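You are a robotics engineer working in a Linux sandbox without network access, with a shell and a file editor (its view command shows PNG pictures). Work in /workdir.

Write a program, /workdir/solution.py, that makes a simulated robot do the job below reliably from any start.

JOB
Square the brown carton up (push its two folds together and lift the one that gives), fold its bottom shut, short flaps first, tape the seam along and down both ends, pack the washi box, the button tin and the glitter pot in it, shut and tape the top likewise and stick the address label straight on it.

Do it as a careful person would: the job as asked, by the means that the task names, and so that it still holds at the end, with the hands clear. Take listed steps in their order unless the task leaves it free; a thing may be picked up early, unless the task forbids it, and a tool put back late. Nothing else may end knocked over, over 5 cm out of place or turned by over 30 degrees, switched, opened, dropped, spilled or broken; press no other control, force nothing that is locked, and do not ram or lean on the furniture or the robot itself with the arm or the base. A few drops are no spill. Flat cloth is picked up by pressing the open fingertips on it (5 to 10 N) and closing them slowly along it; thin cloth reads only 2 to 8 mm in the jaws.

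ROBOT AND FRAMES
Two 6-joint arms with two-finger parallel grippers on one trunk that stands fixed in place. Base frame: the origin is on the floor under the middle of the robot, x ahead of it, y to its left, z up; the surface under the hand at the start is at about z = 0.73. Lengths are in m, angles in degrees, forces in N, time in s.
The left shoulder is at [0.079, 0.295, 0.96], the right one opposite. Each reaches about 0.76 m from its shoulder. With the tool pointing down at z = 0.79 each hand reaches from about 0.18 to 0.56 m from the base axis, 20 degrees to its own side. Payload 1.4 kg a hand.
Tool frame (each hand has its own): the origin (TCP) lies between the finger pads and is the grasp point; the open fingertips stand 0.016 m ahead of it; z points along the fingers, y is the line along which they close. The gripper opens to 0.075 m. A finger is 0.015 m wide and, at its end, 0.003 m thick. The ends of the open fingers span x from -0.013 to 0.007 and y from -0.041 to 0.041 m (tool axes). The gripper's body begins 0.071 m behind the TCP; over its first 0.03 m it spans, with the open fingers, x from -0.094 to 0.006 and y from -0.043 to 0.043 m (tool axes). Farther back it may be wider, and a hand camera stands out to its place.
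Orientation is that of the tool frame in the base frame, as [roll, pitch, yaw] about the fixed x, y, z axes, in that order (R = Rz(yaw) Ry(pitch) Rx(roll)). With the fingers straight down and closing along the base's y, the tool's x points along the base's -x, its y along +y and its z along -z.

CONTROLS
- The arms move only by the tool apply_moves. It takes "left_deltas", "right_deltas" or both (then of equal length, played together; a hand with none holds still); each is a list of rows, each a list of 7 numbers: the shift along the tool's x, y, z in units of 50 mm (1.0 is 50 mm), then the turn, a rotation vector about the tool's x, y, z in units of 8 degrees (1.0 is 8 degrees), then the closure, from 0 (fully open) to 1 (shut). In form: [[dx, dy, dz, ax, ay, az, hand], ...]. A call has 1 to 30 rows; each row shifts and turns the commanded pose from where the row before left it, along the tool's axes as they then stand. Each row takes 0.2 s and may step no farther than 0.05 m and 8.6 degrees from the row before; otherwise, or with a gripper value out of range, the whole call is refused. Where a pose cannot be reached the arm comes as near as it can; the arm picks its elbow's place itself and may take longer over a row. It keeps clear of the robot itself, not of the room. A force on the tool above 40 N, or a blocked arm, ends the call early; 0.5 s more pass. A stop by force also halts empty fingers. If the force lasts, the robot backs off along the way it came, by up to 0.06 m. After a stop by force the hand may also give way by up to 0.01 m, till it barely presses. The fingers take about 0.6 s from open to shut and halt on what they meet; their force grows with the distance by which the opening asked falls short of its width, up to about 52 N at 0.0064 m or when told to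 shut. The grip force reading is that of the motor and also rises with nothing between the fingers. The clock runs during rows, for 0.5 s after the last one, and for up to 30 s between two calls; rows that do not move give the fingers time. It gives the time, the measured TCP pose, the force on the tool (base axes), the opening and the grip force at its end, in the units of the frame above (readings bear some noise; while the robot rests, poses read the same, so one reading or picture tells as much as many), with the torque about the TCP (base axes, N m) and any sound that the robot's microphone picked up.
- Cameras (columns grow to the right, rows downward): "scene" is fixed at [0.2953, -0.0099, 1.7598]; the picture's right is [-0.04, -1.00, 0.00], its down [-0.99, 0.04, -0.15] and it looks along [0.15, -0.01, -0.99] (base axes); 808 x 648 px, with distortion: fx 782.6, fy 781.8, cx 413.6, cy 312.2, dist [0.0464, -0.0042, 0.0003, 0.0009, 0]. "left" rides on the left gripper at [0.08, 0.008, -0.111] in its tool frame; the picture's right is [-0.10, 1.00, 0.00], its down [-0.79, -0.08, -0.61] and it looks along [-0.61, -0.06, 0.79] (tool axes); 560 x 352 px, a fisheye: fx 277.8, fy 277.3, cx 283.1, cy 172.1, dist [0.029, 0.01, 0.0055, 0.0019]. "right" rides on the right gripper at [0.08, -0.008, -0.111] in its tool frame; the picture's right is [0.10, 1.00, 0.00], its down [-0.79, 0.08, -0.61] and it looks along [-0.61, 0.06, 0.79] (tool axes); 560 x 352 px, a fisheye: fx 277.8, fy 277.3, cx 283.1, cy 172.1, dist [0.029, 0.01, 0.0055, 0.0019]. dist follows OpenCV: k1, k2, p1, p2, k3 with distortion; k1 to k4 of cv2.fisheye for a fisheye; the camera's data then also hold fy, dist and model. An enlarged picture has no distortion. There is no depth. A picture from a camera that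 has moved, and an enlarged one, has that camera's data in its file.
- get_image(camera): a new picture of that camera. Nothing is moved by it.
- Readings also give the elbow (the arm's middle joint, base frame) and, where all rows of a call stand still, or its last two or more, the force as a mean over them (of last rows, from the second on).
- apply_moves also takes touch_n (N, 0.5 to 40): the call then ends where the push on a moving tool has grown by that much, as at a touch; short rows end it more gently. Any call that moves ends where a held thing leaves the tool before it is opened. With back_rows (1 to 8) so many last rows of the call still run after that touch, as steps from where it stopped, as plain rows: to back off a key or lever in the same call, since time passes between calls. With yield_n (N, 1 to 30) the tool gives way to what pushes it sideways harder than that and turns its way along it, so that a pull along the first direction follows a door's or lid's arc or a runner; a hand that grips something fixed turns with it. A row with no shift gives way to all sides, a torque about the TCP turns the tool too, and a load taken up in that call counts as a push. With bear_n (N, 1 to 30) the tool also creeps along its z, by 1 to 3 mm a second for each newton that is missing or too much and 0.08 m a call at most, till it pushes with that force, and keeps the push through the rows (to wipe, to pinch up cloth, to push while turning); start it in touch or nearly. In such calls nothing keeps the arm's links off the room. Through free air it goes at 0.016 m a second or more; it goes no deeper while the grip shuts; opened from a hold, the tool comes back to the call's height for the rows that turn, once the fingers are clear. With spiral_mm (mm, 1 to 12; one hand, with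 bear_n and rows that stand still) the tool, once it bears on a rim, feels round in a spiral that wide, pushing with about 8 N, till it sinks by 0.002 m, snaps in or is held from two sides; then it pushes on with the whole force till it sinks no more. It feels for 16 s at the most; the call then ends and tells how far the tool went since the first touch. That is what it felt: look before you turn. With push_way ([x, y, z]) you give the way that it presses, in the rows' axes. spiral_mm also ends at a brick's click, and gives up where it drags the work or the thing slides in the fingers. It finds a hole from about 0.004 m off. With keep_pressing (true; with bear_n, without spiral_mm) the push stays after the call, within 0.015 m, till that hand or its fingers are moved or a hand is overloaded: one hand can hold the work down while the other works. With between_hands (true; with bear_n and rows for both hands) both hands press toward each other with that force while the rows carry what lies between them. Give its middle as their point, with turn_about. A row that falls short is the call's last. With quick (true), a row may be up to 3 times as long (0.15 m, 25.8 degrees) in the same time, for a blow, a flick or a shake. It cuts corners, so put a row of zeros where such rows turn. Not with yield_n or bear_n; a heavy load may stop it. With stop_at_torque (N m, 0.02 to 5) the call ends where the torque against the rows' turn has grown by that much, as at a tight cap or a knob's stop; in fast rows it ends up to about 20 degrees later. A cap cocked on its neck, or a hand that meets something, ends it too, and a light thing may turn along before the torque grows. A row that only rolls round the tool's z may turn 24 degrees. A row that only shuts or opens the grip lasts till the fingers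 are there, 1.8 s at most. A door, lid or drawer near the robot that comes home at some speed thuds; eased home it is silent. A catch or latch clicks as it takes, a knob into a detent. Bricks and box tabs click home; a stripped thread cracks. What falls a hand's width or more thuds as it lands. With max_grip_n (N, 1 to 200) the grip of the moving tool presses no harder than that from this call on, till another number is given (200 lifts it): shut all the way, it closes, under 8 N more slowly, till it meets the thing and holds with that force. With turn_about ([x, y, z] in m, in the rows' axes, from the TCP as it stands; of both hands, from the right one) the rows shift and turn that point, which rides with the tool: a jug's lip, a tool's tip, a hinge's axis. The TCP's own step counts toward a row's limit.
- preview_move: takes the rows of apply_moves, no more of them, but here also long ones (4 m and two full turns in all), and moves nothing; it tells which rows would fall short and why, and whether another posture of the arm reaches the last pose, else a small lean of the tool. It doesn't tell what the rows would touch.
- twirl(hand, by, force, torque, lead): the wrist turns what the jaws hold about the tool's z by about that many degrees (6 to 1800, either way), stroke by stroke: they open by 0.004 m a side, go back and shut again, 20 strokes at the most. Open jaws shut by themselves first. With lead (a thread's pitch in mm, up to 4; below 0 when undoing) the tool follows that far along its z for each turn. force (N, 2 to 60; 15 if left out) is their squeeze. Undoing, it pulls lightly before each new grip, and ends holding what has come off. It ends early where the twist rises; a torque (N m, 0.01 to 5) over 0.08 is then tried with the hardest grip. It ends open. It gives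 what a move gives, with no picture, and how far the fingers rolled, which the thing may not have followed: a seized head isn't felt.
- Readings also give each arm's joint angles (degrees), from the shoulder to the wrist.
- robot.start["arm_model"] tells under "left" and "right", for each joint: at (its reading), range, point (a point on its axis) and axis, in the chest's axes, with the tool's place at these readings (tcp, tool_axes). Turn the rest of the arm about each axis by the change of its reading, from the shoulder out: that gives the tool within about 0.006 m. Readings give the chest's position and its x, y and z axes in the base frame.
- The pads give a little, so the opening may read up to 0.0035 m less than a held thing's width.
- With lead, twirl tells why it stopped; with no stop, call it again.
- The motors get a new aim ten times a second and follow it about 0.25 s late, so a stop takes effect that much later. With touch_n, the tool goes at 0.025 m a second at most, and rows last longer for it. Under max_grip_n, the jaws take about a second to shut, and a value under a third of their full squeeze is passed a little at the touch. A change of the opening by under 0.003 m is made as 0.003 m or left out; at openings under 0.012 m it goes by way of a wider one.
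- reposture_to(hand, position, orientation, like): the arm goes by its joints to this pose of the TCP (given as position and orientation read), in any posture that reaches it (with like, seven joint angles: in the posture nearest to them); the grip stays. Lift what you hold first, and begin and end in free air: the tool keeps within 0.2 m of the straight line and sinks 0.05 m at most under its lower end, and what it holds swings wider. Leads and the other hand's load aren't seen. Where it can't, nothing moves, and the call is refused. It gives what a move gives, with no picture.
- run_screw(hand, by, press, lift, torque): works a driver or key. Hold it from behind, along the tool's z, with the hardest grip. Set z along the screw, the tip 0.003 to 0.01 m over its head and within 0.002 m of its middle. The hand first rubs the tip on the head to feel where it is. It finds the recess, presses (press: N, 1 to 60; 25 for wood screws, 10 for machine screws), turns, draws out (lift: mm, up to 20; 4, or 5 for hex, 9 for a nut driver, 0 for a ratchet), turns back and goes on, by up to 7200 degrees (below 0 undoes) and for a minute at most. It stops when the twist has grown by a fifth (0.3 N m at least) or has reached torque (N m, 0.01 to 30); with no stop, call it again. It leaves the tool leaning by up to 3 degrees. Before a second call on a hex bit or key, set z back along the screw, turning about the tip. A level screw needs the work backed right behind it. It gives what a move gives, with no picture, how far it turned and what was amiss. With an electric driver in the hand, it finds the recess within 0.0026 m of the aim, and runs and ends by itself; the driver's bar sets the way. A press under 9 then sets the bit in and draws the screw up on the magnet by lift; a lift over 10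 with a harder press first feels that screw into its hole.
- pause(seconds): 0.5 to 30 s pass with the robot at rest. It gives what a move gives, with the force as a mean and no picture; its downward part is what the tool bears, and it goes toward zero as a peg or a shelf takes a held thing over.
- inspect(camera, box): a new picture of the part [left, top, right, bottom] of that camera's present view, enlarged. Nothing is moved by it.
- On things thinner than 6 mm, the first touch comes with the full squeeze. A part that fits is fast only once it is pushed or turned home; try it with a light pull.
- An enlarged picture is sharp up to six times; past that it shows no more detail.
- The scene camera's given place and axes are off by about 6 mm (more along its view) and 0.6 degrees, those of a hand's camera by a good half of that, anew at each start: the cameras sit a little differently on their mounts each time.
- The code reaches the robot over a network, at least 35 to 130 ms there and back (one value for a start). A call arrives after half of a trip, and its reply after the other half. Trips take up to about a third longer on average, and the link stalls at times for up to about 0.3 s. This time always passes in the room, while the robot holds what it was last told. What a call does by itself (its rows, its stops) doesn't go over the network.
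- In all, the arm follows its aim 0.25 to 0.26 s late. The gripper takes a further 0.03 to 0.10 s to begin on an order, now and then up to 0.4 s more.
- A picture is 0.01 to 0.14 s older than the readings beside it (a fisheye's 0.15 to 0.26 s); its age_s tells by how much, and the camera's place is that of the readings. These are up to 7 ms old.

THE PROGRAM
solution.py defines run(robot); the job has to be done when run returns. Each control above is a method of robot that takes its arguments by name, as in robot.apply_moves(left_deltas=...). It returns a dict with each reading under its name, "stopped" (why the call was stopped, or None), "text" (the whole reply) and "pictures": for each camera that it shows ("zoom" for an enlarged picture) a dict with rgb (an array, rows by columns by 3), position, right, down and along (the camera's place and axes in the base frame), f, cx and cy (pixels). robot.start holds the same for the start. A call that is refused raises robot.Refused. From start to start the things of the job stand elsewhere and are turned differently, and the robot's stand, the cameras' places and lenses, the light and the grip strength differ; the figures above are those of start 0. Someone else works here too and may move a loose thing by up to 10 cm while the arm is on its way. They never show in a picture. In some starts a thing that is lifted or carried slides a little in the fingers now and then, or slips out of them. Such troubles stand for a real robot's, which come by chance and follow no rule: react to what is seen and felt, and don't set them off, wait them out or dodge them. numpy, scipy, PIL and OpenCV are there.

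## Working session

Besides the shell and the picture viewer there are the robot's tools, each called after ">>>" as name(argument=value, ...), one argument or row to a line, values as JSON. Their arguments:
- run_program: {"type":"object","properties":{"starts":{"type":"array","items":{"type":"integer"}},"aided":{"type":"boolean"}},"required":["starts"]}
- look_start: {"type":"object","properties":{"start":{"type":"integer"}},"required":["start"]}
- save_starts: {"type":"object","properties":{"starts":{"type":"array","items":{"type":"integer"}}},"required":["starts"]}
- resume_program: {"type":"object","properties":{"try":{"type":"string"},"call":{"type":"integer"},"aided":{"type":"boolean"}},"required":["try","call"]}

Start 0 reads:
clock: 0.0
left_position: [0.3321, 0.2167, 0.9532]
left_orientation: [180.0, 0.4, 179.4]
left_contact_force: [-0.9, -0.1, 0.7]
left_moment: [0.02, 0.0, 0.02]
left_opening: 0.075
left_gripper_force: 0.0
left_joint angles: [14.9, 11.9, 0.0, 97.5, 70.3, 90.1, 14.3]
left_elbow: [0.132, 0.281, 1.2178]
right_position: [0.3269, -0.0713, 0.9537]
right_orientation: [179.8, 0.4, -179.5]
right_contact_force: [-0.4, -0.3, -0.6]
right_moment: [0.01, 0.0, -0.03]
right_opening: 0.075
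right_gripper_force: 0.1
right_joint angles: [36.4, 25.2, 0.0, 79.7, 74.8, 90.0, 35.8]
right_elbow: [0.1659, -0.2219, 1.199]
chest position: [-0.0001, 0.0, 0.9599]
chest axes: [[1.0, 0.0, 0.0], [0.0, 1.0, 0.0], [0.0, 0.0, 1.0]]
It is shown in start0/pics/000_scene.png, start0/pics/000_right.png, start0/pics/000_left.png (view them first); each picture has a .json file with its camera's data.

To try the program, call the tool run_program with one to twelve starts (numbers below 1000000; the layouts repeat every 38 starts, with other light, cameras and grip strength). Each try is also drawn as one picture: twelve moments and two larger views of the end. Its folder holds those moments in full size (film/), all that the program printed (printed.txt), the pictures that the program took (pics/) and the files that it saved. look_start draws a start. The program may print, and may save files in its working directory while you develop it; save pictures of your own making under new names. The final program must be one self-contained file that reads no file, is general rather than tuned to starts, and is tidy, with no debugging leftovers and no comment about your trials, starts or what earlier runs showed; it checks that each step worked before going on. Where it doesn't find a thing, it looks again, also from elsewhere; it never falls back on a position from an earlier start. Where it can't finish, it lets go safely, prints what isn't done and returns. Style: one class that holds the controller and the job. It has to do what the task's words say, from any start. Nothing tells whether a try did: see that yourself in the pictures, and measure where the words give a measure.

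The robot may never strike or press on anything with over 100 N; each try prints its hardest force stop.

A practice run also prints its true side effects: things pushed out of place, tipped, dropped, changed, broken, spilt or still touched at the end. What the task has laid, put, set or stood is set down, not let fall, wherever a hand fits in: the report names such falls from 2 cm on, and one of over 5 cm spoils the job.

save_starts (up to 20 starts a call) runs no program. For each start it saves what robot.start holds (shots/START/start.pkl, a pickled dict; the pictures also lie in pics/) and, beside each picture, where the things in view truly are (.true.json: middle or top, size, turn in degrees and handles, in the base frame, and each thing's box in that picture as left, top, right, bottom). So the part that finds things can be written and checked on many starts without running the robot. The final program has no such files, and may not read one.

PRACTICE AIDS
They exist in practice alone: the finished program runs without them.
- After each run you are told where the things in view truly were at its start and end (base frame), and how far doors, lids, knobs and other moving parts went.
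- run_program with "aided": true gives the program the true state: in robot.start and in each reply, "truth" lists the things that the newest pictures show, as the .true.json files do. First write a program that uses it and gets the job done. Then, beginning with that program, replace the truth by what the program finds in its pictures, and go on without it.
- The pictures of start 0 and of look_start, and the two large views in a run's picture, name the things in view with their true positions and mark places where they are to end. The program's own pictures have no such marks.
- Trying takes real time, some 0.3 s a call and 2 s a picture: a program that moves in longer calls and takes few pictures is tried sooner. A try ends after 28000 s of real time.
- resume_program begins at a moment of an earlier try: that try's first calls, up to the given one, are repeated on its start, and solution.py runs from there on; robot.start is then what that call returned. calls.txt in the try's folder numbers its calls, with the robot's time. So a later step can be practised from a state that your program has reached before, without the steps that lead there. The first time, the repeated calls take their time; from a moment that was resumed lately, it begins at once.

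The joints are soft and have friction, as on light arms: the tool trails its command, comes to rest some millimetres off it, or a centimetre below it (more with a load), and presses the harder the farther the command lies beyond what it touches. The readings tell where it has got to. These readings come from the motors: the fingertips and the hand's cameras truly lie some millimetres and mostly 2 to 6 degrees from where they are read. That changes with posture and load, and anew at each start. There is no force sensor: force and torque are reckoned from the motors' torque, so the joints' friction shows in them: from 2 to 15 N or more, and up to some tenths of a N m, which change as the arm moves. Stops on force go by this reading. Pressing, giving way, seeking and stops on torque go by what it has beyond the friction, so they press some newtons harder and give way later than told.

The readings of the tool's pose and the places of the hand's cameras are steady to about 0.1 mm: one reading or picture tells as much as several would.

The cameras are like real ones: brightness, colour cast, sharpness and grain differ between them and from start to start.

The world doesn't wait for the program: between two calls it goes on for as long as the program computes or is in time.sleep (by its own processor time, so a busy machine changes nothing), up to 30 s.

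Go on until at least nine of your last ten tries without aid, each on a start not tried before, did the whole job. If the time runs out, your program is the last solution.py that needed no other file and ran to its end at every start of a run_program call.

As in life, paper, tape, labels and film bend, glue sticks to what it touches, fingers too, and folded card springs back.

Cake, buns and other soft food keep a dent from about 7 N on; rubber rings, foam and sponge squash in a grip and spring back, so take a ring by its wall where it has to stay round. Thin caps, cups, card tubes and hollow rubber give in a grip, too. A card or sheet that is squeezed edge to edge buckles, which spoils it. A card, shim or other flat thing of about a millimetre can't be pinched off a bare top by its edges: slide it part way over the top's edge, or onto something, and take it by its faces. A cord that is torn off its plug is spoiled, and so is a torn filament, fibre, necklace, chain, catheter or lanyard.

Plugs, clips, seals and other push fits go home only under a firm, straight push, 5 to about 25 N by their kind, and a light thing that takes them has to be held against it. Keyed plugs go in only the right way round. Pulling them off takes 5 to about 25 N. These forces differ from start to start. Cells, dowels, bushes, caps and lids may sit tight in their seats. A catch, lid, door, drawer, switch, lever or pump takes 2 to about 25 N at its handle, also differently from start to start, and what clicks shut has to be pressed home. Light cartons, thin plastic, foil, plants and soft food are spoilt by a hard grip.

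```bash
cd /workdir; ls -laR . | head -50; cat start0/pics/*.json; nproc; free -g; python3 -V
```

```text
.:
total 16
drwxr-xr-x  4 agent agent 4096 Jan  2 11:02 .
drwxr-xr-x 22 root  root  4096 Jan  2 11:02 ..
drwxr-xr-x  2 agent agent 4096 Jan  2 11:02 pics
drwxr-xr-x  3 agent agent 4096 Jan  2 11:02 start0

./pics:
total 8
drwxr-xr-x 2 agent agent 4096 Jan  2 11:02 .
drwxr-xr-x 4 agent agent 4096 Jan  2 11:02 ..

./start0:
total 12
drwxr-xr-x 3 agent agent 4096 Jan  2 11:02 .
drwxr-xr-x 4 agent agent 4096 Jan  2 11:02 ..
drwxr-xr-x 2 agent agent 4096 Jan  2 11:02 pics

./start0/pics:
total 1220
drwxr-xr-x 2 agent agent   4096 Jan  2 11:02 .
drwxr-xr-x 3 agent agent   4096 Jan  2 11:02 ..
-rw-r--r-- 1 agent agent    270 Jan  1  1970 000_left.json
-rw-r--r-- 1 agent agent 279035 Jan  1  1970 000_left.png
-rw-r--r-- 1 agent agent    271 Jan  1  1970 000_right.json
-rw-r--r-- 1 agent agent 248112 Jan  1  1970 000_right.png
-rw-r--r-- 1 agent agent    276 Jan  1  1970 000_scene.json
-rw-r--r-- 1 agent agent 695701 Jan  1  1970 000_scene.png
{"position": [0.2512, 0.2261, 1.0635], "right": [0.1084, 0.9941, 0.0015], "down": [0.7832, -0.0863, 0.6156], "along": [0.6121, -0.0657, -0.788], "f": 277.8, "cx": 283.1, "cy": 172.1, "fy": 277.3, "dist": [0.029, 0.01, 0.0055, 0.0019], "model": "fisheye", "age_s": 0.216}{"position": [0.2456, -0.0806, 1.0646], "right": [-0.1065, 0.9943, 0.0036], "down": [0.7836, 0.0817, 0.6159], "along": [0.6121, 0.0684, -0.7879], "f": 277.8, "cx": 283.1, "cy": 172.1, "fy": 277.3, "dist": [0.029, 0.01, 0.0055, 0.0019], "model": "fisheye", "age_s": 0.229}{"position": [0.2953, -0.0099, 1.7598], "right": [-0.045, -0.999, 0.0], "down": [-0.9873, 0.0445, -0.1523], "along": [0.1521, -0.0068, -0.9883], "f": 782.6, "cx": 413.6, "cy": 312.2, "fy": 781.8, "dist":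 [0.0464, -0.0042, 0.0003, 0.0009, 0], "model": "radial", "age_s": 0.043}2
               total        used        free      shared  buff/cache   available
Mem:               3           0           3           0           0           3
Swap:              0           0           0
Python 3.13.15
```

View /workdir/start0/pics/000_scene.png

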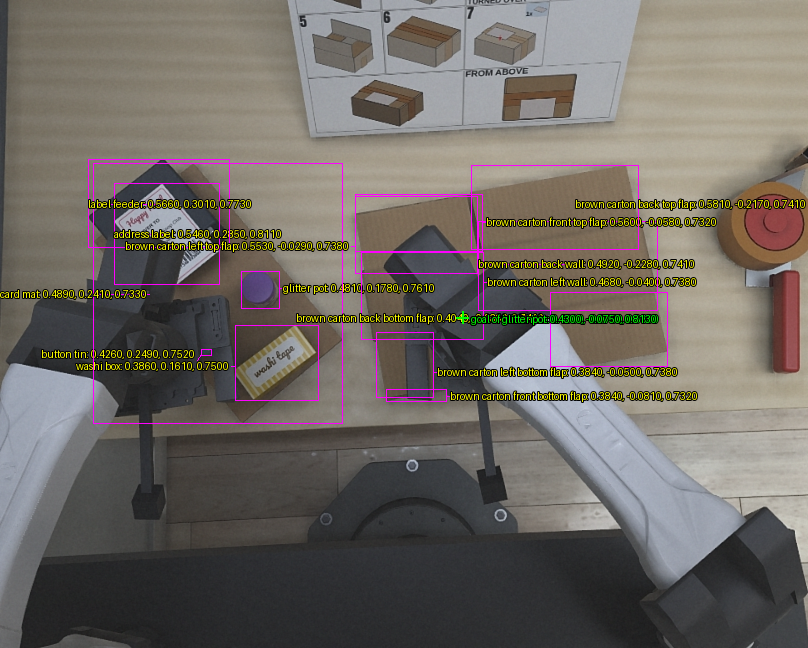

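View /workdir/start0/pics/000_right.png

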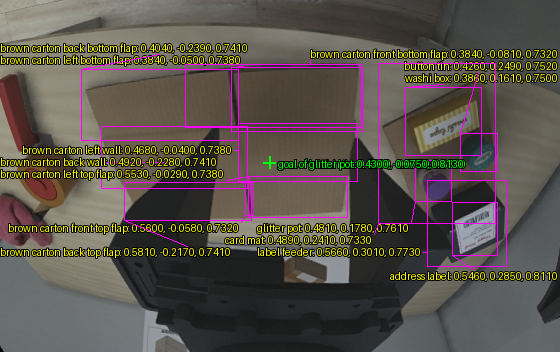

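View /workdir/start0/pics/000_left.png

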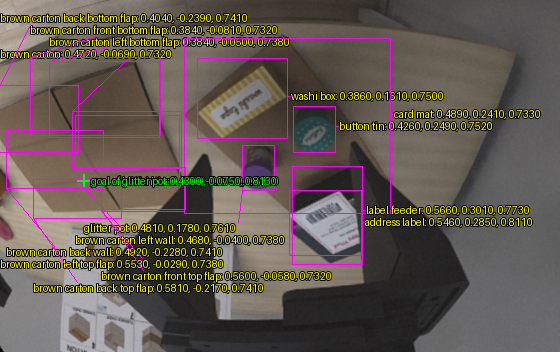

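>>> save_starts(
  starts=[0,1,2,3,4,5,6,7,8,9,10,11,12,13,14,15,16,17,18,19],
)

```text
shots/0: start.pkl, pics/000_scene.true.json, pics/000_right.true.json, pics/000_left.true.json
shots/1: start.pkl, pics/000_scene.true.json, pics/000_right.true.json, pics/000_left.true.json
shots/2: start.pkl, pics/000_scene.true.json, pics/000_right.true.json, pics/000_left.true.json
shots/3: start.pkl, pics/000_scene.true.json, pics/000_right.true.json, pics/000_left.true.json
shots/4: start.pkl, pics/000_scene.true.json, pics/000_right.true.json, pics/000_left.true.json
shots/5: start.pkl, pics/000_scene.true.json, pics/000_right.true.json, pics/000_left.true.json
shots/6: start.pkl, pics/000_scene.true.json, pics/000_right.true.json, pics/000_left.true.json
shots/7: start.pkl, pics/000_scene.true.json, pics/000_right.true.json, pics/000_left.true.json
shots/8: start.pkl, pics/000_scene.true.json, pics/000_right.true.json, pics/000_left.true.json
shots/9: start.pkl, pics/000_scene.true.json, pics/000_right.true.json, pics/000_left.true.json
shots/10: start.pkl, pics/000_scene.true.json, pics/000_right.true.json, pics/000_left.true.json
shots/11: start.pkl, pics/000_scene.true.json, pics/000_right.true.json, pics/000_left.true.json
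shots/12: start.pkl, pics/000_scene.true.json, pics/000_right.true.json, pics/000_left.true.json
shots/13: start.pkl, pics/000_scene.true.json, pics/000_right.true.json, pics/000_left.true.json
shots/14: start.pkl, pics/000_scene.true.json, pics/000_right.true.json, pics/000_left.true.json
shots/15: start.pkl, pics/000_scene.true.json, pics/000_right.true.json, pics/000_left.true.json
shots/16: start.pkl, pics/000_scene.true.json, pics/000_right.true.json, pics/000_left.true.json
shots/17: start.pkl, pics/000_scene.true.json, pics/000_right.true.json, pics/000_left.true.json
shots/18: start.pkl, pics/000_scene.true.json, pics/000_right.true.json, pics/000_left.true.json
shots/19: start.pkl, pics/000_scene.true.json, pics/000_right.true.json, pics/000_left.true.json
```

```bash
cd /workdir; ls shots/0 shots/0/pics; cat shots/0/pics/*scene*.true.json; python3 -c "
import pickle
d=pickle.load(open('shots/0/start.pkl','rb'))
for k,v in d.items():
    if k!='pictures': print(k,':',v)
"; pip list 2>/dev/null
```

```text
shots/0:
pics
start.pkl

shots/0/pics:
000_left.json
000_left.png
000_left.true.json
000_right.json
000_right.png
000_right.true.json
000_scene.json
000_scene.png
000_scene.true.json
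{"time_s": 0.0, "things": [{"name": "brown carton", "centre": [0.472, -0.069, 0.732], "size": [0.22, 0.096, 0.004], "yaw": -83.0, "tilt": 0, "foot_top_z": [0.73, 0.733]}, {"name": "washi box", "centre": [0.386, 0.161, 0.75], "size": [0.1, 0.046, 0.028], "yaw": -55.0, "tilt": 0, "foot_top_z": [0.736, 0.764], "box": [235, 325, 318, 400]}, {"name": "brown carton inside", "top": [0.43, -0.075, 0.813], "size": [0.208, 0.148], "yaw": -83.0}, {"name": "button tin", "centre": [0.426, 0.249, 0.752], "size": [0.052, 0.052, 0.032], "yaw": -42.0, "tilt": 0, "foot_top_z": [0.736, 0.768], "box": [201, 349, 211, 355]}, {"name": "glitter pot", "centre": [0.481, 0.178, 0.761], "size": [0.042, 0.042, 0.05], "yaw": -52.0, "tilt": 0, "foot_top_z": [0.736, 0.786], "box": [241, 271, 279, 308]}, {"name": "address label", "centre": [0.546, 0.285, 0.811], "size": [0.076, 0.114, 0.0], "yaw": -52.0, "tilt": 0, "foot_top_z": [0.81, 0.812], "box": [114, 183, 219, 284]}, {"name": "brown carton left bottom flap", "centre": [0.384, -0.05, 0.738], "handles": [[0.355, -0.08, 0.739]], "moves": "turns", "axis": [0.13, -0.99, 0.03], "pivot": [0.424, -0.045, 0.738], "now": 0.0, "shut_open": [90.0, 0.0], "box": [376, 332, 433, 397]}, {"name": "brown carton front bottom flap", "centre": [0.384, -0.081, 0.732], "handles": [[0.348, -0.049, 0.732]], "moves": "turns", "axis": [-0.13, 0.99, 0.0], "pivot": [0.424, -0.076, 0.732], "now": 0.0, "shut_open": [90.0, 0.0], "box": [386, 389, 446, 401]}, {"name": "brown carton left wall", "centre": [0.468, -0.04, 0.738], "moves": "turns", "axis": [-0.99, -0.13, 0.0], "pivot": [0.478, -0.119, 0.739], "now": 2.0, "shut_open": [90.0, 0.0], "box": [361, 252, 483, 339]}, {"name": "card mat", "centre": [0.489, 0.241, 0.733], "size": [0.17, 0.32, 0.006], "yaw": -52.0, "tilt": 0, "foot_top_z":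 [0.73, 0.736], "box": [93, 163, 342, 423]}, {"name": "brown carton back bottom flap", "centre": [0.404, -0.239, 0.741], "handles": [[0.377, -0.279, 0.741]], "moves": "turns", "axis": [0.13, -0.99, 0.0], "pivot": [0.445, -0.234, 0.741], "now": 0.0, "shut_open": [90.0, 0.0], "box": [550, 292, 667, 366]}, {"name": "brown carton back wall", "centre": [0.492, -0.228, 0.741], "moves": "turns", "axis": [-0.99, -0.13, 0.0], "pivot": [0.506, -0.337, 0.739], "now": 178.0, "shut_open": [90.0, 0.0], "box": [478, 221, 657, 310]}, {"name": "label feeder", "centre": [0.566, 0.301, 0.773], "size": [0.12, 0.118, 0.075], "yaw": -52.0, "tilt": 0, "foot_top_z": [0.736, 0.811], "box": [88, 159, 229, 247]}, {"name": "brown carton left top flap", "centre": [0.553, -0.029, 0.738], "handles": [[0.585, -0.025, 0.738]], "moves": "turns", "axis": [-0.13, 0.99, -0.03], "pivot": [0.512, -0.034, 0.738], "now": 0.0, "shut_open": [90.0, 0.0], "box": [355, 196, 477, 273]}, {"name": "brown carton front top flap", "centre": [0.56, -0.058, 0.732], "handles": [[0.592, -0.054, 0.732]], "moves": "turns", "axis": [0.13, -0.99, 0.0], "pivot": [0.52, -0.063, 0.732], "now": 0.0, "shut_open": [90.0, 0.0], "box": [355, 194, 482, 251]}, {"name": "brown carton back top flap", "centre": [0.581, -0.217, 0.741], "handles": [[0.613, -0.213, 0.741]], "moves": "turns", "axis": [-0.13, 0.99, 0.0], "pivot": [0.54, -0.222, 0.741], "now": 0.0, "shut_open": [90.0, 0.0], "box": [471, 165, 638, 249]}]}stopped : None
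text : clock: 0.0
left_position: [0.3321, 0.2167, 0.9532]
left_orientation: [180.0, 0.4, 179.4]
left_contact_force: [-0.9, -0.1, 0.7]
left_moment: [0.02, 0.0, 0.02]
left_opening: 0.075
left_gripper_force: 0.0
left_joint angles: [14.9, 11.9, 0.0, 97.5, 70.3, 90.1, 14.3]
left_elbow: [0.132, 0.281, 1.2178]
right_position: [0.3269, -0.0713, 0.9537]
right_orientation: [179.8, 0.4, -179.5]
right_contact_force: [-0.4, -0.3, -0.6]
right_moment: [0.01, 0.0, -0.03]
right_opening: 0.075
right_gripper_force: 0.1
right_joint angles: [36.4, 25.2, 0.0, 79.7, 74.8, 90.0, 35.8]
right_elbow: [0.1659, -0.2219, 1.199]
chest position: [-0.0001, 0.0, 0.9599]
chest axes: [[1.0, 0.0, 0.0], [0.0, 1.0, 0.0], [0.0, 0.0, 1.0]]
clock : 0.0
left_position : [0.3321, 0.2167, 0.9532]
left_orientation : [180.0, 0.4, 179.4]
left_contact_force : [-0.9, -0.1, 0.7]
left_moment : [0.02, 0.0, 0.02]
left_opening : 0.075
left_gripper_force : 0.0
left_joint angles : [14.9, 11.9, 0.0, 97.5, 70.3, 90.1, 14.3]
left_elbow : [0.132, 0.281, 1.2178]
right_position : [0.3269, -0.0713, 0.9537]
right_orientation : [179.8, 0.4, -179.5]
right_contact_force : [-0.4, -0.3, -0.6]
right_moment : [0.01, 0.0, -0.03]
right_opening : 0.075
right_gripper_force : 0.1
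right_joint angles : [36.4, 25.2, 0.0, 79.7, 74.8, 90.0, 35.8]
right_elbow : [0.1659, -0.2219, 1.199]
chest position : [-0.0001, 0.0, 0.9599]
chest axes : [[1.0, 0.0, 0.0], [0.0, 1.0, 0.0], [0.0, 0.0, 1.0]]
arm_model : {'left': {'at': [14.94, 11.85, 0.0, 97.47, 70.3, 90.14, 14.33], 'range': [[-148.0, 173.0], [-88.0, 118.0], [0.0, 0.0], [2.0, 175.0], [-88.0, 88.0], [2.0, 178.0], [-118.0, 118.0]], 'point': [[0.06, 0.3, -0.0409], [0.0793, 0.2948, 0.0], [0.0793, 0.2948, 0.0], [0.1317, 0.2808, 0.2584], [0.3743, 0.2161, 0.2339], [0.4129, 0.2058, 0.1602], [0.375, 0.216, 0.1246]], 'axis': [[0.0, 0.0, -1.0], [0.2579, 0.9662, 0.0], [0.0, 0.0, 0.0], [0.2579, 0.9662, 0.0], [0.2579, 0.9662, 0.0], [0.9662, -0.2579, 0.0066], [-0.007, -0.0007, 1.0]], 'slides': [False, False, False, False, False, False, False], 'tcp': [0.3319, 0.2166, -0.0067], 'tool_axes': [[-0.9999, 0.0108, -0.007], [0.0108, 0.9999, 0.0008], [0.007, 0.0007, -1.0]]}, 'right': {'at': [36.35, 25.15, 0.0, 79.67, 74.75, 90.02, 35.84], 'range': [[-148.0, 173.0], [-88.0, 118.0], [0.0, 0.0], [2.0, 175.0], [-88.0, 88.0], [2.0, 178.0], [-118.0, 118.0]], 'point': [[0.06, -0.3, -0.0409], [0.0761, -0.2881, 0.0], [0.0761, -0.2881, 0.0], [0.1665, -0.2216, 0.239], [0.3696, -0.0721, 0.2343], [0.4018, -0.0484, 0.1606], [0.3702, -0.0717, 0.125]], 'axis': [[0.0, 0.0, 1.0], [-0.5928, 0.8054, 0.0], [0.0, 0.0, 0.0], [-0.5928, 0.8054, 0.0], [-0.5928, 0.8054, 0.0], [-0.8053, -0.5928, -0.0075], [0.0063, 0.0041, -1.0]], 'slides': [False, False, False, False, False, False, False], 'tcp': [0.3271, -0.0715, -0.0063], 'tool_axes': [[-0.9999, -0.0089, -0.0063], [-0.009, 1.0, 0.0041], [0.0063, 0.0041, -1.0]]}}
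```

View /workdir/tmp/m0.png

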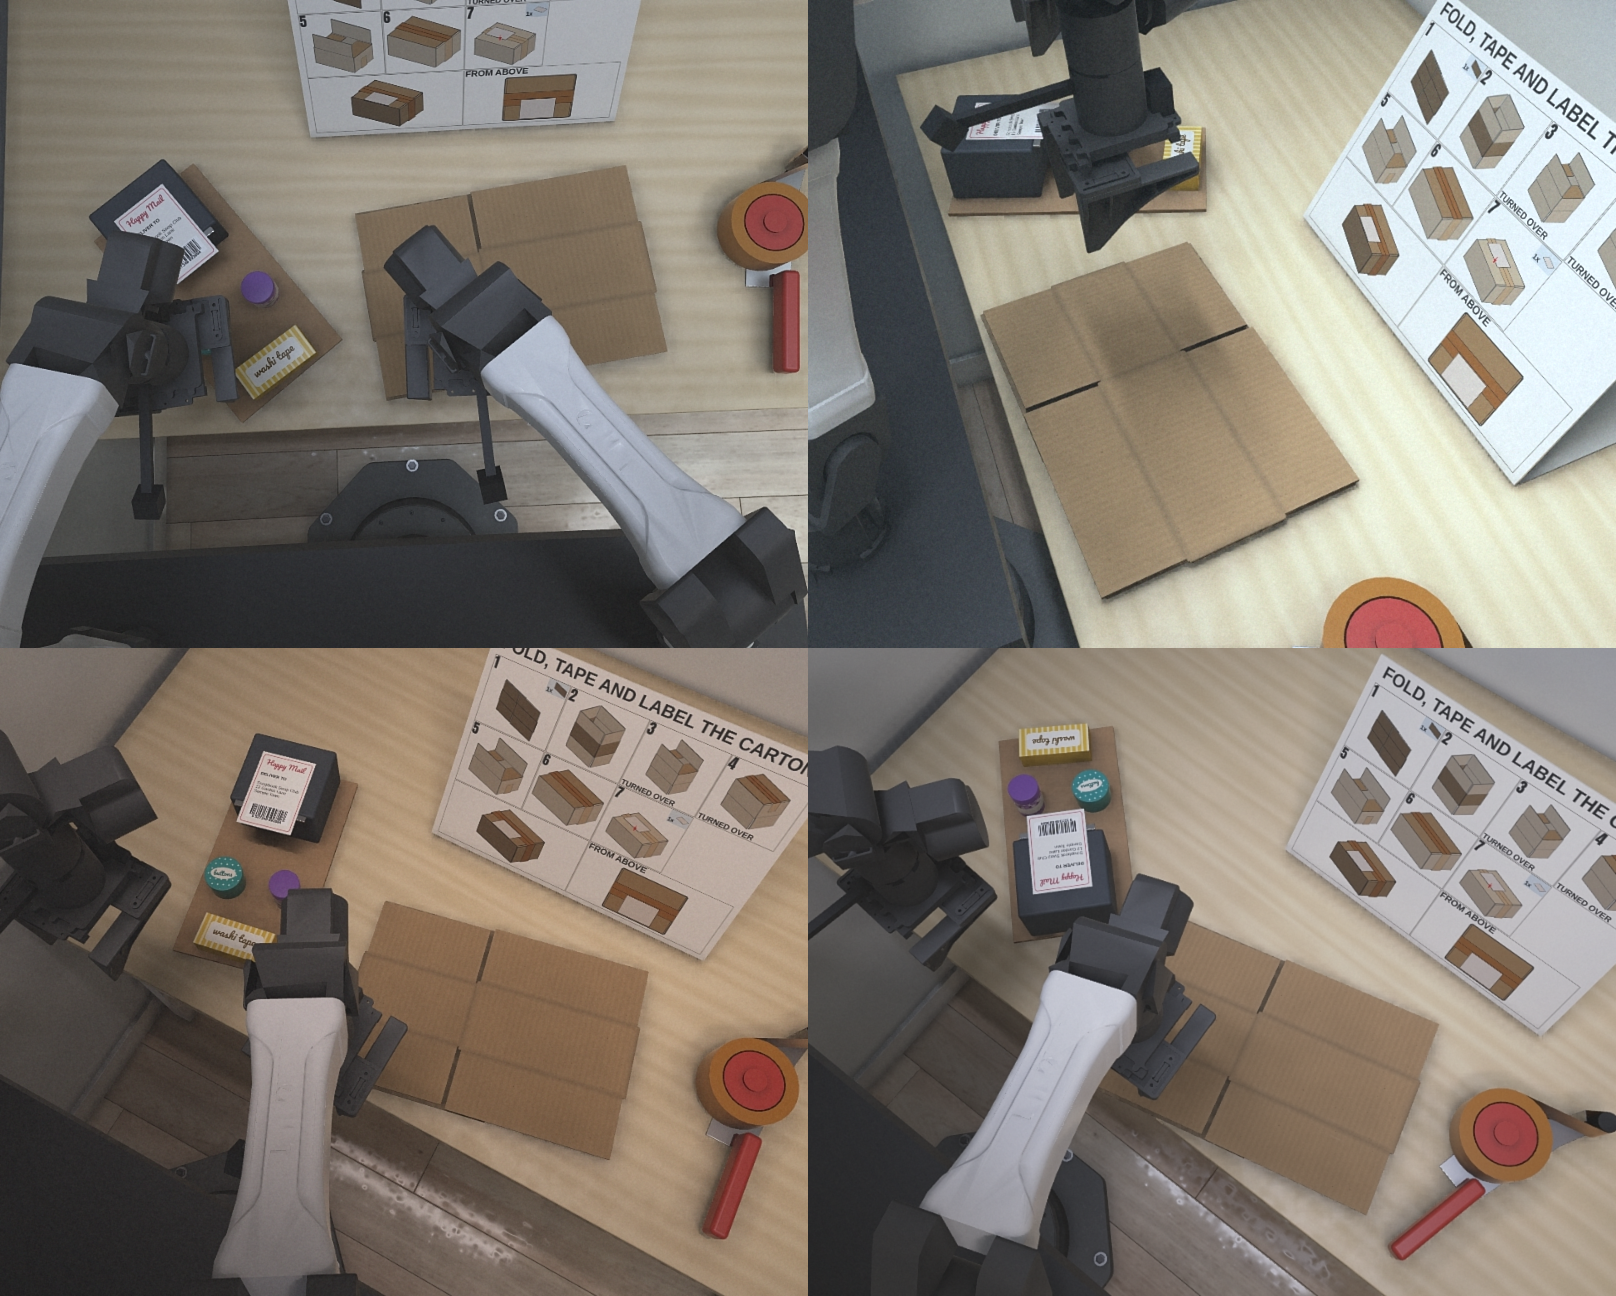

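View /workdir/tmp/m1.png

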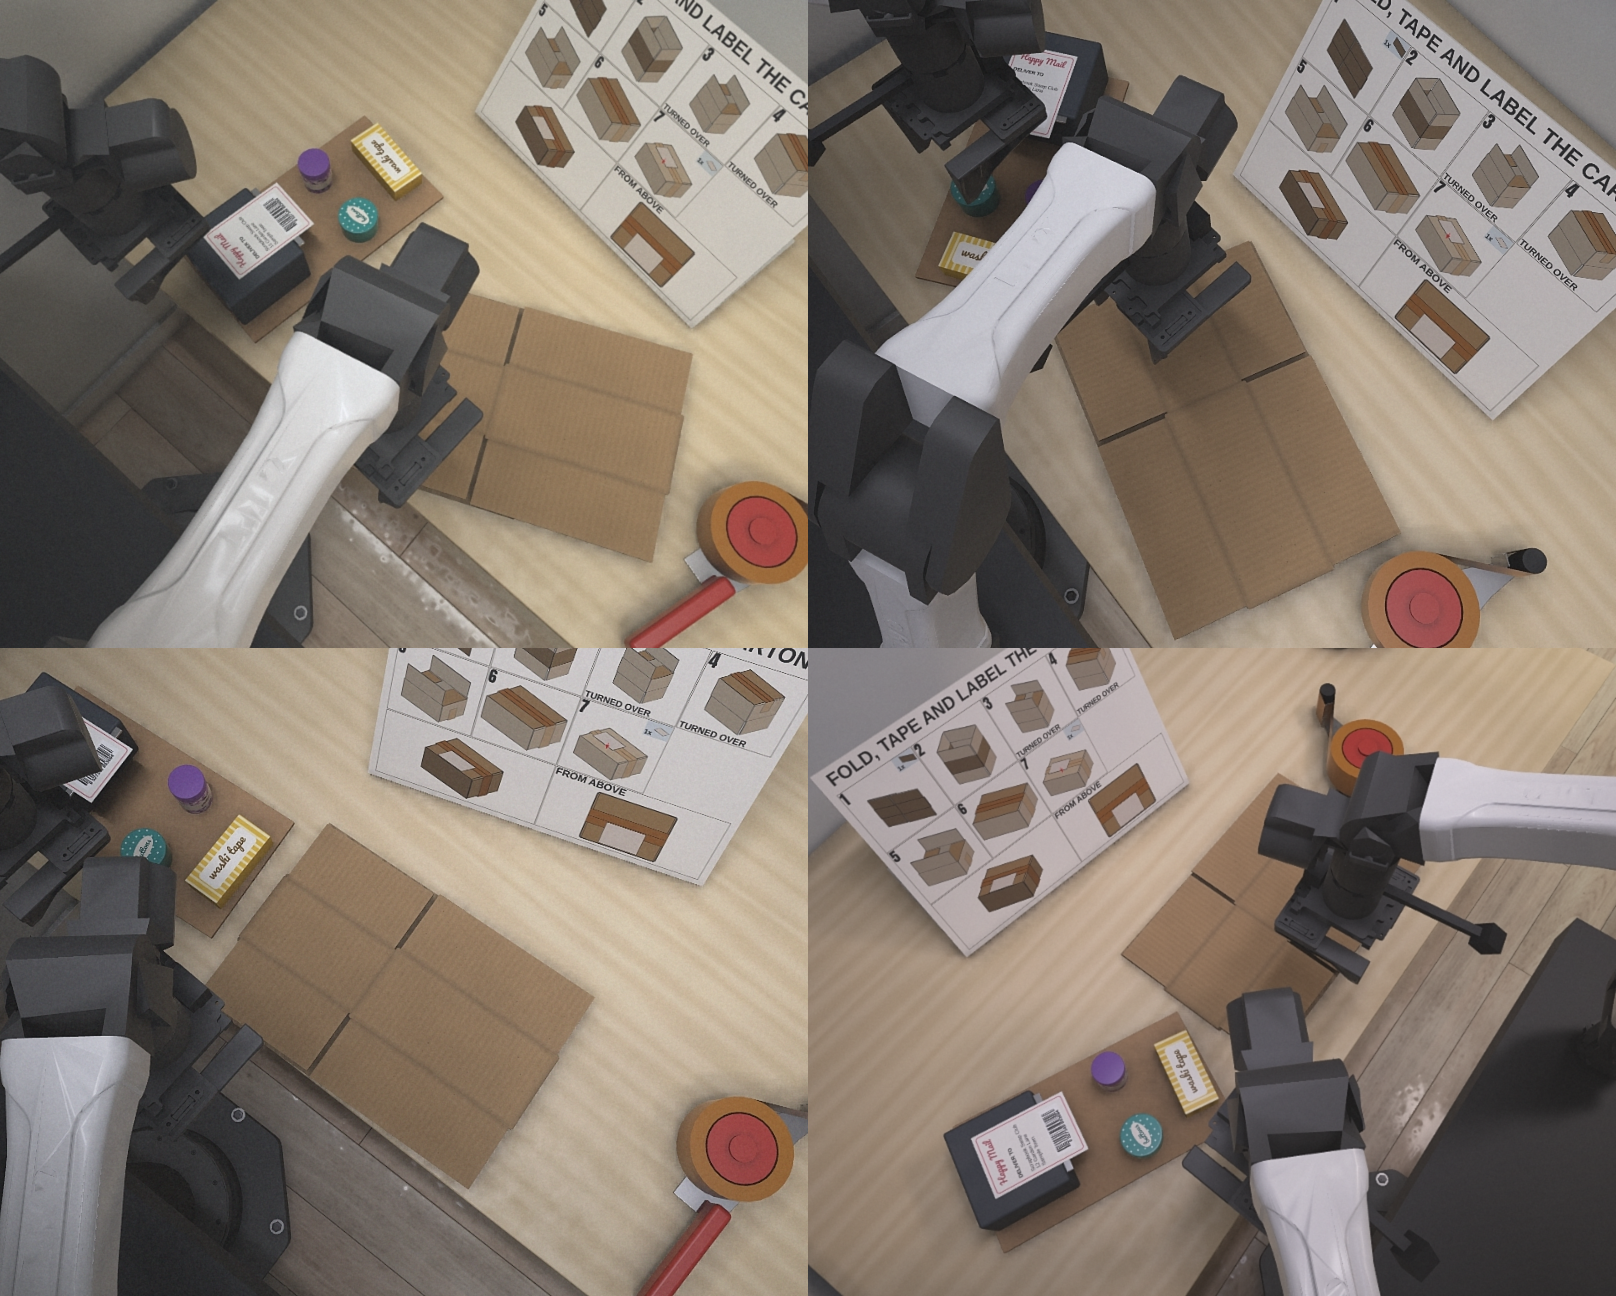

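>>> save_starts(
  starts=[20,21,22,23,24,25,26,27,28,29,30,31,32,33,34,35,36,37],
)

```text
shots/20: start.pkl, pics/000_scene.true.json, pics/000_right.true.json, pics/000_left.true.json
shots/21: start.pkl, pics/000_scene.true.json, pics/000_right.true.json, pics/000_left.true.json
shots/22: start.pkl, pics/000_scene.true.json, pics/000_right.true.json, pics/000_left.true.json
shots/23: start.pkl, pics/000_scene.true.json, pics/000_right.true.json, pics/000_left.true.json
shots/24: start.pkl, pics/000_scene.true.json, pics/000_right.true.json, pics/000_left.true.json
shots/25: start.pkl, pics/000_scene.true.json, pics/000_right.true.json, pics/000_left.true.json
shots/26: start.pkl, pics/000_scene.true.json, pics/000_right.true.json, pics/000_left.true.json
shots/27: start.pkl, pics/000_scene.true.json, pics/000_right.true.json, pics/000_left.true.json
shots/28: start.pkl, pics/000_scene.true.json, pics/000_right.true.json, pics/000_left.true.json
shots/29: start.pkl, pics/000_scene.true.json, pics/000_right.true.json, pics/000_left.true.json
shots/30: start.pkl, pics/000_scene.true.json, pics/000_right.true.json, pics/000_left.true.json
shots/31: start.pkl, pics/000_scene.true.json, pics/000_right.true.json, pics/000_left.true.json
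shots/32: start.pkl, pics/000_scene.true.json, pics/000_right.true.json, pics/000_left.true.json
shots/33: start.pkl, pics/000_scene.true.json, pics/000_right.true.json, pics/000_left.true.json
shots/34: start.pkl, pics/000_scene.true.json, pics/000_right.true.json, pics/000_left.true.json
shots/35: start.pkl, pics/000_scene.true.json, pics/000_right.true.json, pics/000_left.true.json
shots/36: start.pkl, pics/000_scene.true.json, pics/000_right.true.json, pics/000_left.true.json
shots/37: start.pkl, pics/000_scene.true.json, pics/000_right.true.json, pics/000_left.true.json
```

```bash
cd /workdir; cat > tmp/tab.py <<'E'
import json,pickle,glob,numpy as np
names=set()
for s in range(38):
    T={}
    for c in ['scene','left','right']:
        for t in json.load(open(f'shots/{s}/pics/000_{c}.true.json'))['things']:
            T[t['name']]=t; names.add(t['name'])
    d=pickle.load(open(f'shots/{s}/start.pkl','rb'))
    sc=d['pictures']['scene']
    def f(n):
        t=T.get(n)
        if not t: return 'None'
        return f"{t['centre']} {t.get('yaw')}"
    print(s,'C',f('brown carton'),T['brown carton']['size'] if 'brown carton' in T else None,'M',f('card mat'),'G',[ (f(n)) for n in T if 'gun' in n or 'disp' in n], 'cam',np.round(sc['position'],2), round(sc['f']))
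print(names)
E
python3 tmp/tab.py; python3 -c "
import pkgutil
print([m.name for m in pkgutil.iter_modules() if 'site-packages' in str(m.module_finder)])"
```

```text
0 C [0.472, -0.069, 0.732] -83.0 [0.22, 0.096, 0.004] M [0.489, 0.241, 0.733] -52.0 G [] cam [ 0.3  -0.01  1.76] 783
1 C [0.34, -0.098, 0.732] -87.0 [0.22, 0.096, 0.004] M [0.386, 0.203, 0.733] 68.0 G [] cam [ 0.21 -0.72  1.47] 892
2 C [0.5, -0.183, 0.732] -79.0 [0.22, 0.096, 0.004] M [0.577, 0.121, 0.733] -77.0 G [] cam [ 0.24 -0.28  1.72] 764
3 C [0.478, -0.199, 0.732] -78.0 [0.22, 0.096, 0.004] M [0.59, 0.143, 0.733] 135.0 G [] cam [ 0.3  -0.37  1.78] 816
4 C [0.491, -0.227, 0.732] -67.0 [0.22, 0.096, 0.004] M [0.545, 0.067, 0.733] 81.0 G [] cam [ 0.28 -0.35  1.68] 778
5 C [0.417, -0.164, 0.732] -106.0 [0.22, 0.096, 0.004] M [0.416, 0.147, 0.733] -53.0 G [] cam [ 0.25 -0.42  1.71] 892
6 C None None M [0.48, 0.198, 0.733] 4.0 G [] cam [ 0.35 -0.29  1.75] 892
7 C [0.5, -0.198, 0.732] -92.0 [0.22, 0.096, 0.004] M [0.509, 0.107, 0.733] -25.0 G [] cam [0.29 0.15 1.7 ] 749
8 C [0.479, -0.084, 0.732] -68.0 [0.22, 0.096, 0.004] M [0.524, 0.201, 0.733] -101.0 G [] cam [ 0.32 -0.27  1.77] 778
9 C [0.483, -0.172, 0.732] -89.0 [0.22, 0.096, 0.004] M [0.563, 0.14, 0.733] -110.0 G [] cam [ 0.32 -0.29  1.76] 870
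10 C None None M [0.581, 0.278, 0.733] 5.0 G [] cam [ 0.32 -0.04  1.75] 690
11 C [0.439, -0.093, 0.732] -73.0 [0.22, 0.096, 0.004] M [0.424, 0.22, 0.733] 38.0 G [] cam [ 0.21 -0.93  1.68] 892
12 C None None M [0.499, 0.123, 0.733] -170.0 G [] cam [ 0.27 -0.72  1.53] 820
13 C [0.43, -0.195, 0.732] -97.0 [0.22, 0.096, 0.004] M [0.562, 0.125, 0.733] -67.0 G [] cam [ 0.09 -0.75  1.37] 857
14 C [0.557, -0.138, 0.732] -121.0 [0.22, 0.096, 0.004] M [0.566, 0.127, 0.733] -76.0 G [] cam [0.43 0.11 1.68] 728
15 C [0.434, -0.145, 0.732] -90.0 [0.22, 0.096, 0.004] M None G [] cam [ 0.11 -0.66  1.42] 782
16 C [0.384, -0.13, 0.732] -91.0 [0.22, 0.096, 0.004] M [0.477, 0.193, 0.733] -97.0 G [] cam [ 0.18 -0.35  1.68] 821
17 C [0.412, -0.113, 0.732] -88.0 [0.22, 0.096, 0.004] M [0.437, 0.172, 0.733] -70.0 G [] cam [0.25 0.18 1.7 ] 706
18 C [0.516, -0.13, 0.732] -99.0 [0.22, 0.096, 0.004] M [0.528, 0.192, 0.733] -159.0 G [] cam [ 0.32 -0.19  1.76] 874
19 C [0.534, -0.195, 0.732] -90.0 [0.22, 0.096, 0.004] M [0.507, 0.144, 0.733] -154.0 G [] cam [ 0.31 -0.2   1.78] 892
20 C [0.414, -0.196, 0.732] -73.0 [0.22, 0.096, 0.004] M [0.458, 0.178, 0.733] -170.0 G [] cam [ 0.26 -0.2   1.78] 882
21 C [0.385, -0.198, 0.732] -71.0 [0.22, 0.096, 0.004] M [0.394, 0.098, 0.733] 113.0 G [] cam [0.19 0.07 1.73] 773
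22 C [0.484, -0.094, 0.732] -91.0 [0.22, 0.096, 0.004] M None G [] cam [ 0.29 -0.2   1.7 ] 844
23 C [0.484, -0.195, 0.732] -90.0 [0.22, 0.096, 0.004] M [0.632, 0.106, 0.733] 120.0 G [] cam [ 0.21 -0.32  1.71] 840
24 C [0.402, -0.185, 0.732] -92.0 [0.22, 0.096, 0.004] M None G [] cam [ 0.11 -0.69  1.45] 817
25 C None None M [0.517, 0.202, 0.733] -131.0 G [] cam [ 0.31 -0.29  1.74] 892
26 C [0.465, -0.049, 0.732] -92.0 [0.22, 0.096, 0.004] M None G [] cam [0.32 0.28 1.8 ] 822
27 C None None M [0.588, 0.093, 0.733] 110.0 G [] cam [ 0.3  -0.22  1.75] 892
28 C [0.471, -0.135, 0.732] -67.0 [0.22, 0.096, 0.004] M [0.533, 0.136, 0.733] 74.0 G [] cam [ 0.3  -0.26  1.72] 892
29 C [0.422, -0.149, 0.732] -57.0 [0.22, 0.096, 0.004] M [0.453, 0.187, 0.733] -165.0 G [] cam [ 0.19 -0.62  1.54] 858
30 C None None M [0.503, 0.244, 0.733] 111.0 G [] cam [0.32 0.41 2.01] 892
31 C None None M [0.502, 0.137, 0.733] -175.0 G [] cam [ 0.43 -0.38  1.73] 809
32 C [0.434, -0.145, 0.732] -90.0 [0.22, 0.096, 0.004] M [0.558, 0.193, 0.733] -165.0 G [] cam [ 0.06 -1.01  1.61] 892
33 C [0.482, -0.089, 0.732] -76.0 [0.22, 0.096, 0.004] M [0.561, 0.213, 0.733] 120.0 G [] cam [ 0.34 -0.03  1.76] 743
34 C [0.463, -0.236, 0.732] -88.0 [0.22, 0.096, 0.004] M [0.485, 0.149, 0.733] 90.0 G [] cam [ 0.37 -0.09  1.76] 722
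35 C [0.433, -0.107, 0.732] -63.0 [0.22, 0.096, 0.004] M [0.541, 0.199, 0.733] 94.0 G [] cam [0.34 0.   1.76] 686
36 C [0.434, -0.037, 0.732] -89.0 [0.22, 0.096, 0.004] M [0.47, 0.206, 0.733] -92.0 G [] cam [0.15 0.22 1.69] 786
37 C [0.388, -0.04, 0.732] -112.0 [0.22, 0.096, 0.004] M [0.479, 0.304, 0.733] -12.0 G [] cam [-0.04 -0.68  1.84] 892
{'label feeder', 'brown carton right wall', 'brown carton inside', 'brown carton left wall', 'brown carton left bottom flap', 'card mat', 'brown carton front top flap', 'address label', 'glitter pot', 'brown carton back top flap', 'button tin', 'washi box', 'brown carton back bottom flap', 'brown carton back wall', 'brown carton left top flap', 'brown carton right bottom flap', 'brown carton front bottom flap', 'brown carton'}
['OpenGL', 'PIL', 'absl', 'etils', 'fsspec', 'glfw', 'importlib_resources', 'mujoco', 'numpy', 'scipy', 'typing_extensions', 'zipp']
```

>>> look_start(
  start=30,
)

```text
clock: 0.0
left_position: [0.347, 0.1915, 0.9533]
left_orientation: [179.8, 0.4, 179.6]
left_contact_force: [0.0, 0.3, -0.5]
left_moment: [0.02, 0.01, 0.01]
left_opening: 0.075
left_gripper_force: 0.0
left_joint angles: [18.4, 16.6, 0.0, 91.4, 71.6, 90.4, 18.0]
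left_elbow: [0.151, 0.2699, 1.213]
right_position: [0.3273, -0.0746, 0.9538]
right_orientation: [-179.9, 0.6, -179.3]
right_contact_force: [-0.8, 0.0, 0.0]
right_moment: [-0.01, -0.02, 0.0]
right_opening: 0.075
right_gripper_force: 0.1
right_joint angles: [36.2, 24.8, 0.0, 80.2, 74.6, 90.5, 35.5]
right_elbow: [0.165, -0.2228, 1.2]
chest position: [0.0, 0.0, 0.96]
chest axes: [[1.0, 0.0004, 0.0], [-0.0004, 1.0, 0.0], [0.0, 0.0, 1.0]]
pictures: runs/003_start30/pics/000_scene.png, runs/003_start30/pics/000_right.png, runs/003_start30/pics/000_left.png
```

```bash
cd /workdir; python3 -c "
import cv2; print(cv2.__version__)
from PIL import Image
W=Image.new('RGB',(404*5,324*4))
for i in range(20):
    W.paste(Image.open(f'shots/{18+i}/pics/000_scene.png').resize((404,324)),((i%5)*404,(i//5)*324))
W.save('tmp/m0.png')
"; cat shots/30/pics/000_scene.true.json
```

```text
4.12.0
{"time_s": 0.0, "things": [{"name": "washi box", "centre": [0.624, 0.291, 0.75], "size": [0.1, 0.046, 0.028], "yaw": 108.0, "tilt": 0, "foot_top_z": [0.736, 0.764], "box": [219, 438, 267, 516]}, {"name": "brown carton inside", "top": [0.447, -0.052, 0.813], "size": [0.208, 0.148], "yaw": -109.0}, {"name": "button tin", "centre": [0.561, 0.218, 0.752], "size": [0.052, 0.052, 0.032], "yaw": 121.0, "tilt": 0, "foot_top_z": [0.736, 0.768], "box": [287, 428, 326, 468]}, {"name": "glitter pot", "centre": [0.528, 0.302, 0.761], "size": [0.042, 0.042, 0.05], "yaw": 111.0, "tilt": 0, "foot_top_z": [0.736, 0.786], "box": [282, 493, 316, 528]}, {"name": "address label", "centre": [0.436, 0.217, 0.811], "size": [0.076, 0.114, 0.0], "yaw": 111.0, "tilt": 0, "foot_top_z": [0.81, 0.812], "box": [341, 446, 427, 507]}, {"name": "label feeder", "centre": [0.411, 0.208, 0.773], "size": [0.12, 0.118, 0.075], "yaw": 111.0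, "tilt": 0, "foot_top_z": [0.736, 0.811], "box": [358, 432, 448, 532]}, {"name": "brown carton front bottom flap", "centre": [0.403, -0.037, 0.732], "handles": [[0.383, 0.007, 0.732]], "moves": "turns", "axis": [0.32, 0.95, 0.0], "pivot": [0.441, -0.05, 0.732], "now": 0.0, "shut_open": [90.0, 0.0], "box": [475, 301, 542, 381]}, {"name": "brown carton back bottom flap", "centre": [0.351, -0.189, 0.741], "handles": [[0.31, -0.212, 0.741]], "moves": "turns", "axis": [-0.32, -0.95, 0.0], "pivot": [0.39, -0.202, 0.741], "now": 0.0, "shut_open": [90.0, 0.0], "box": [482, 213, 611, 334]}, {"name": "brown carton left bottom flap", "centre": [0.416, -0.01, 0.738], "handles": [[0.377, -0.024, 0.739]], "moves": "turns", "axis": [-0.32, -0.95, 0.03], "pivot": [0.454, -0.023, 0.738], "now": 0.0, "shut_open": [90.0, 0.0], "box": [416, 301, 517, 380]}, {"name": "brown carton back wall", "centre": [0.436, -0.217, 0.741], "moves": "turns", "axis": [-0.95, 0.32, 0.0], "pivot": [0.401, -0.321, 0.739], "now": 178.0, "shut_open": [90.0, 0.0], "box": [434, 178, 520, 302]}, {"name": "brown carton left wall", "centre": [0.496, -0.037, 0.738], "moves": "turns", "axis": [-0.95, 0.32, 0.0], "pivot": [0.471, -0.113, 0.739], "now": 2.0, "shut_open": [90.0, 0.0], "box": [364, 264, 478, 363]}, {"name": "card mat", "centre": [0.503, 0.244, 0.733], "size": [0.17, 0.32, 0.006], "yaw": 111.0, "tilt": 0, "foot_top_z": [0.73, 0.736], "box": [216, 419, 448, 552]}, {"name": "brown carton left top flap", "centre": [0.577, -0.064, 0.738], "handles": [[0.607, -0.074, 0.738]], "moves": "turns", "axis": [0.32, 0.95, -0.03], "pivot": [0.538, -0.051, 0.738], "now": 0.0, "shut_open": [90.0, 0.0], "box": [328, 233, 434, 333]}, {"name": "brown carton front top flap", "centre": [0.571, -0.094, 0.732], "handles": [[0.601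, -0.104, 0.732]], "moves": "turns", "axis": [-0.32, -0.95, 0.0], "pivot": [0.532, -0.081, 0.732], "now": 0.0, "shut_open": [90.0, 0.0], "box": [327, 230, 435, 332]}, {"name": "brown carton back top flap", "centre": [0.52, -0.245, 0.741], "handles": [[0.55, -0.256, 0.741]], "moves": "turns", "axis": [0.32, 0.95, 0.0], "pivot": [0.481, -0.232, 0.741], "now": 0.0, "shut_open": [90.0, 0.0], "box": [398, 143, 519, 260]}]}
```

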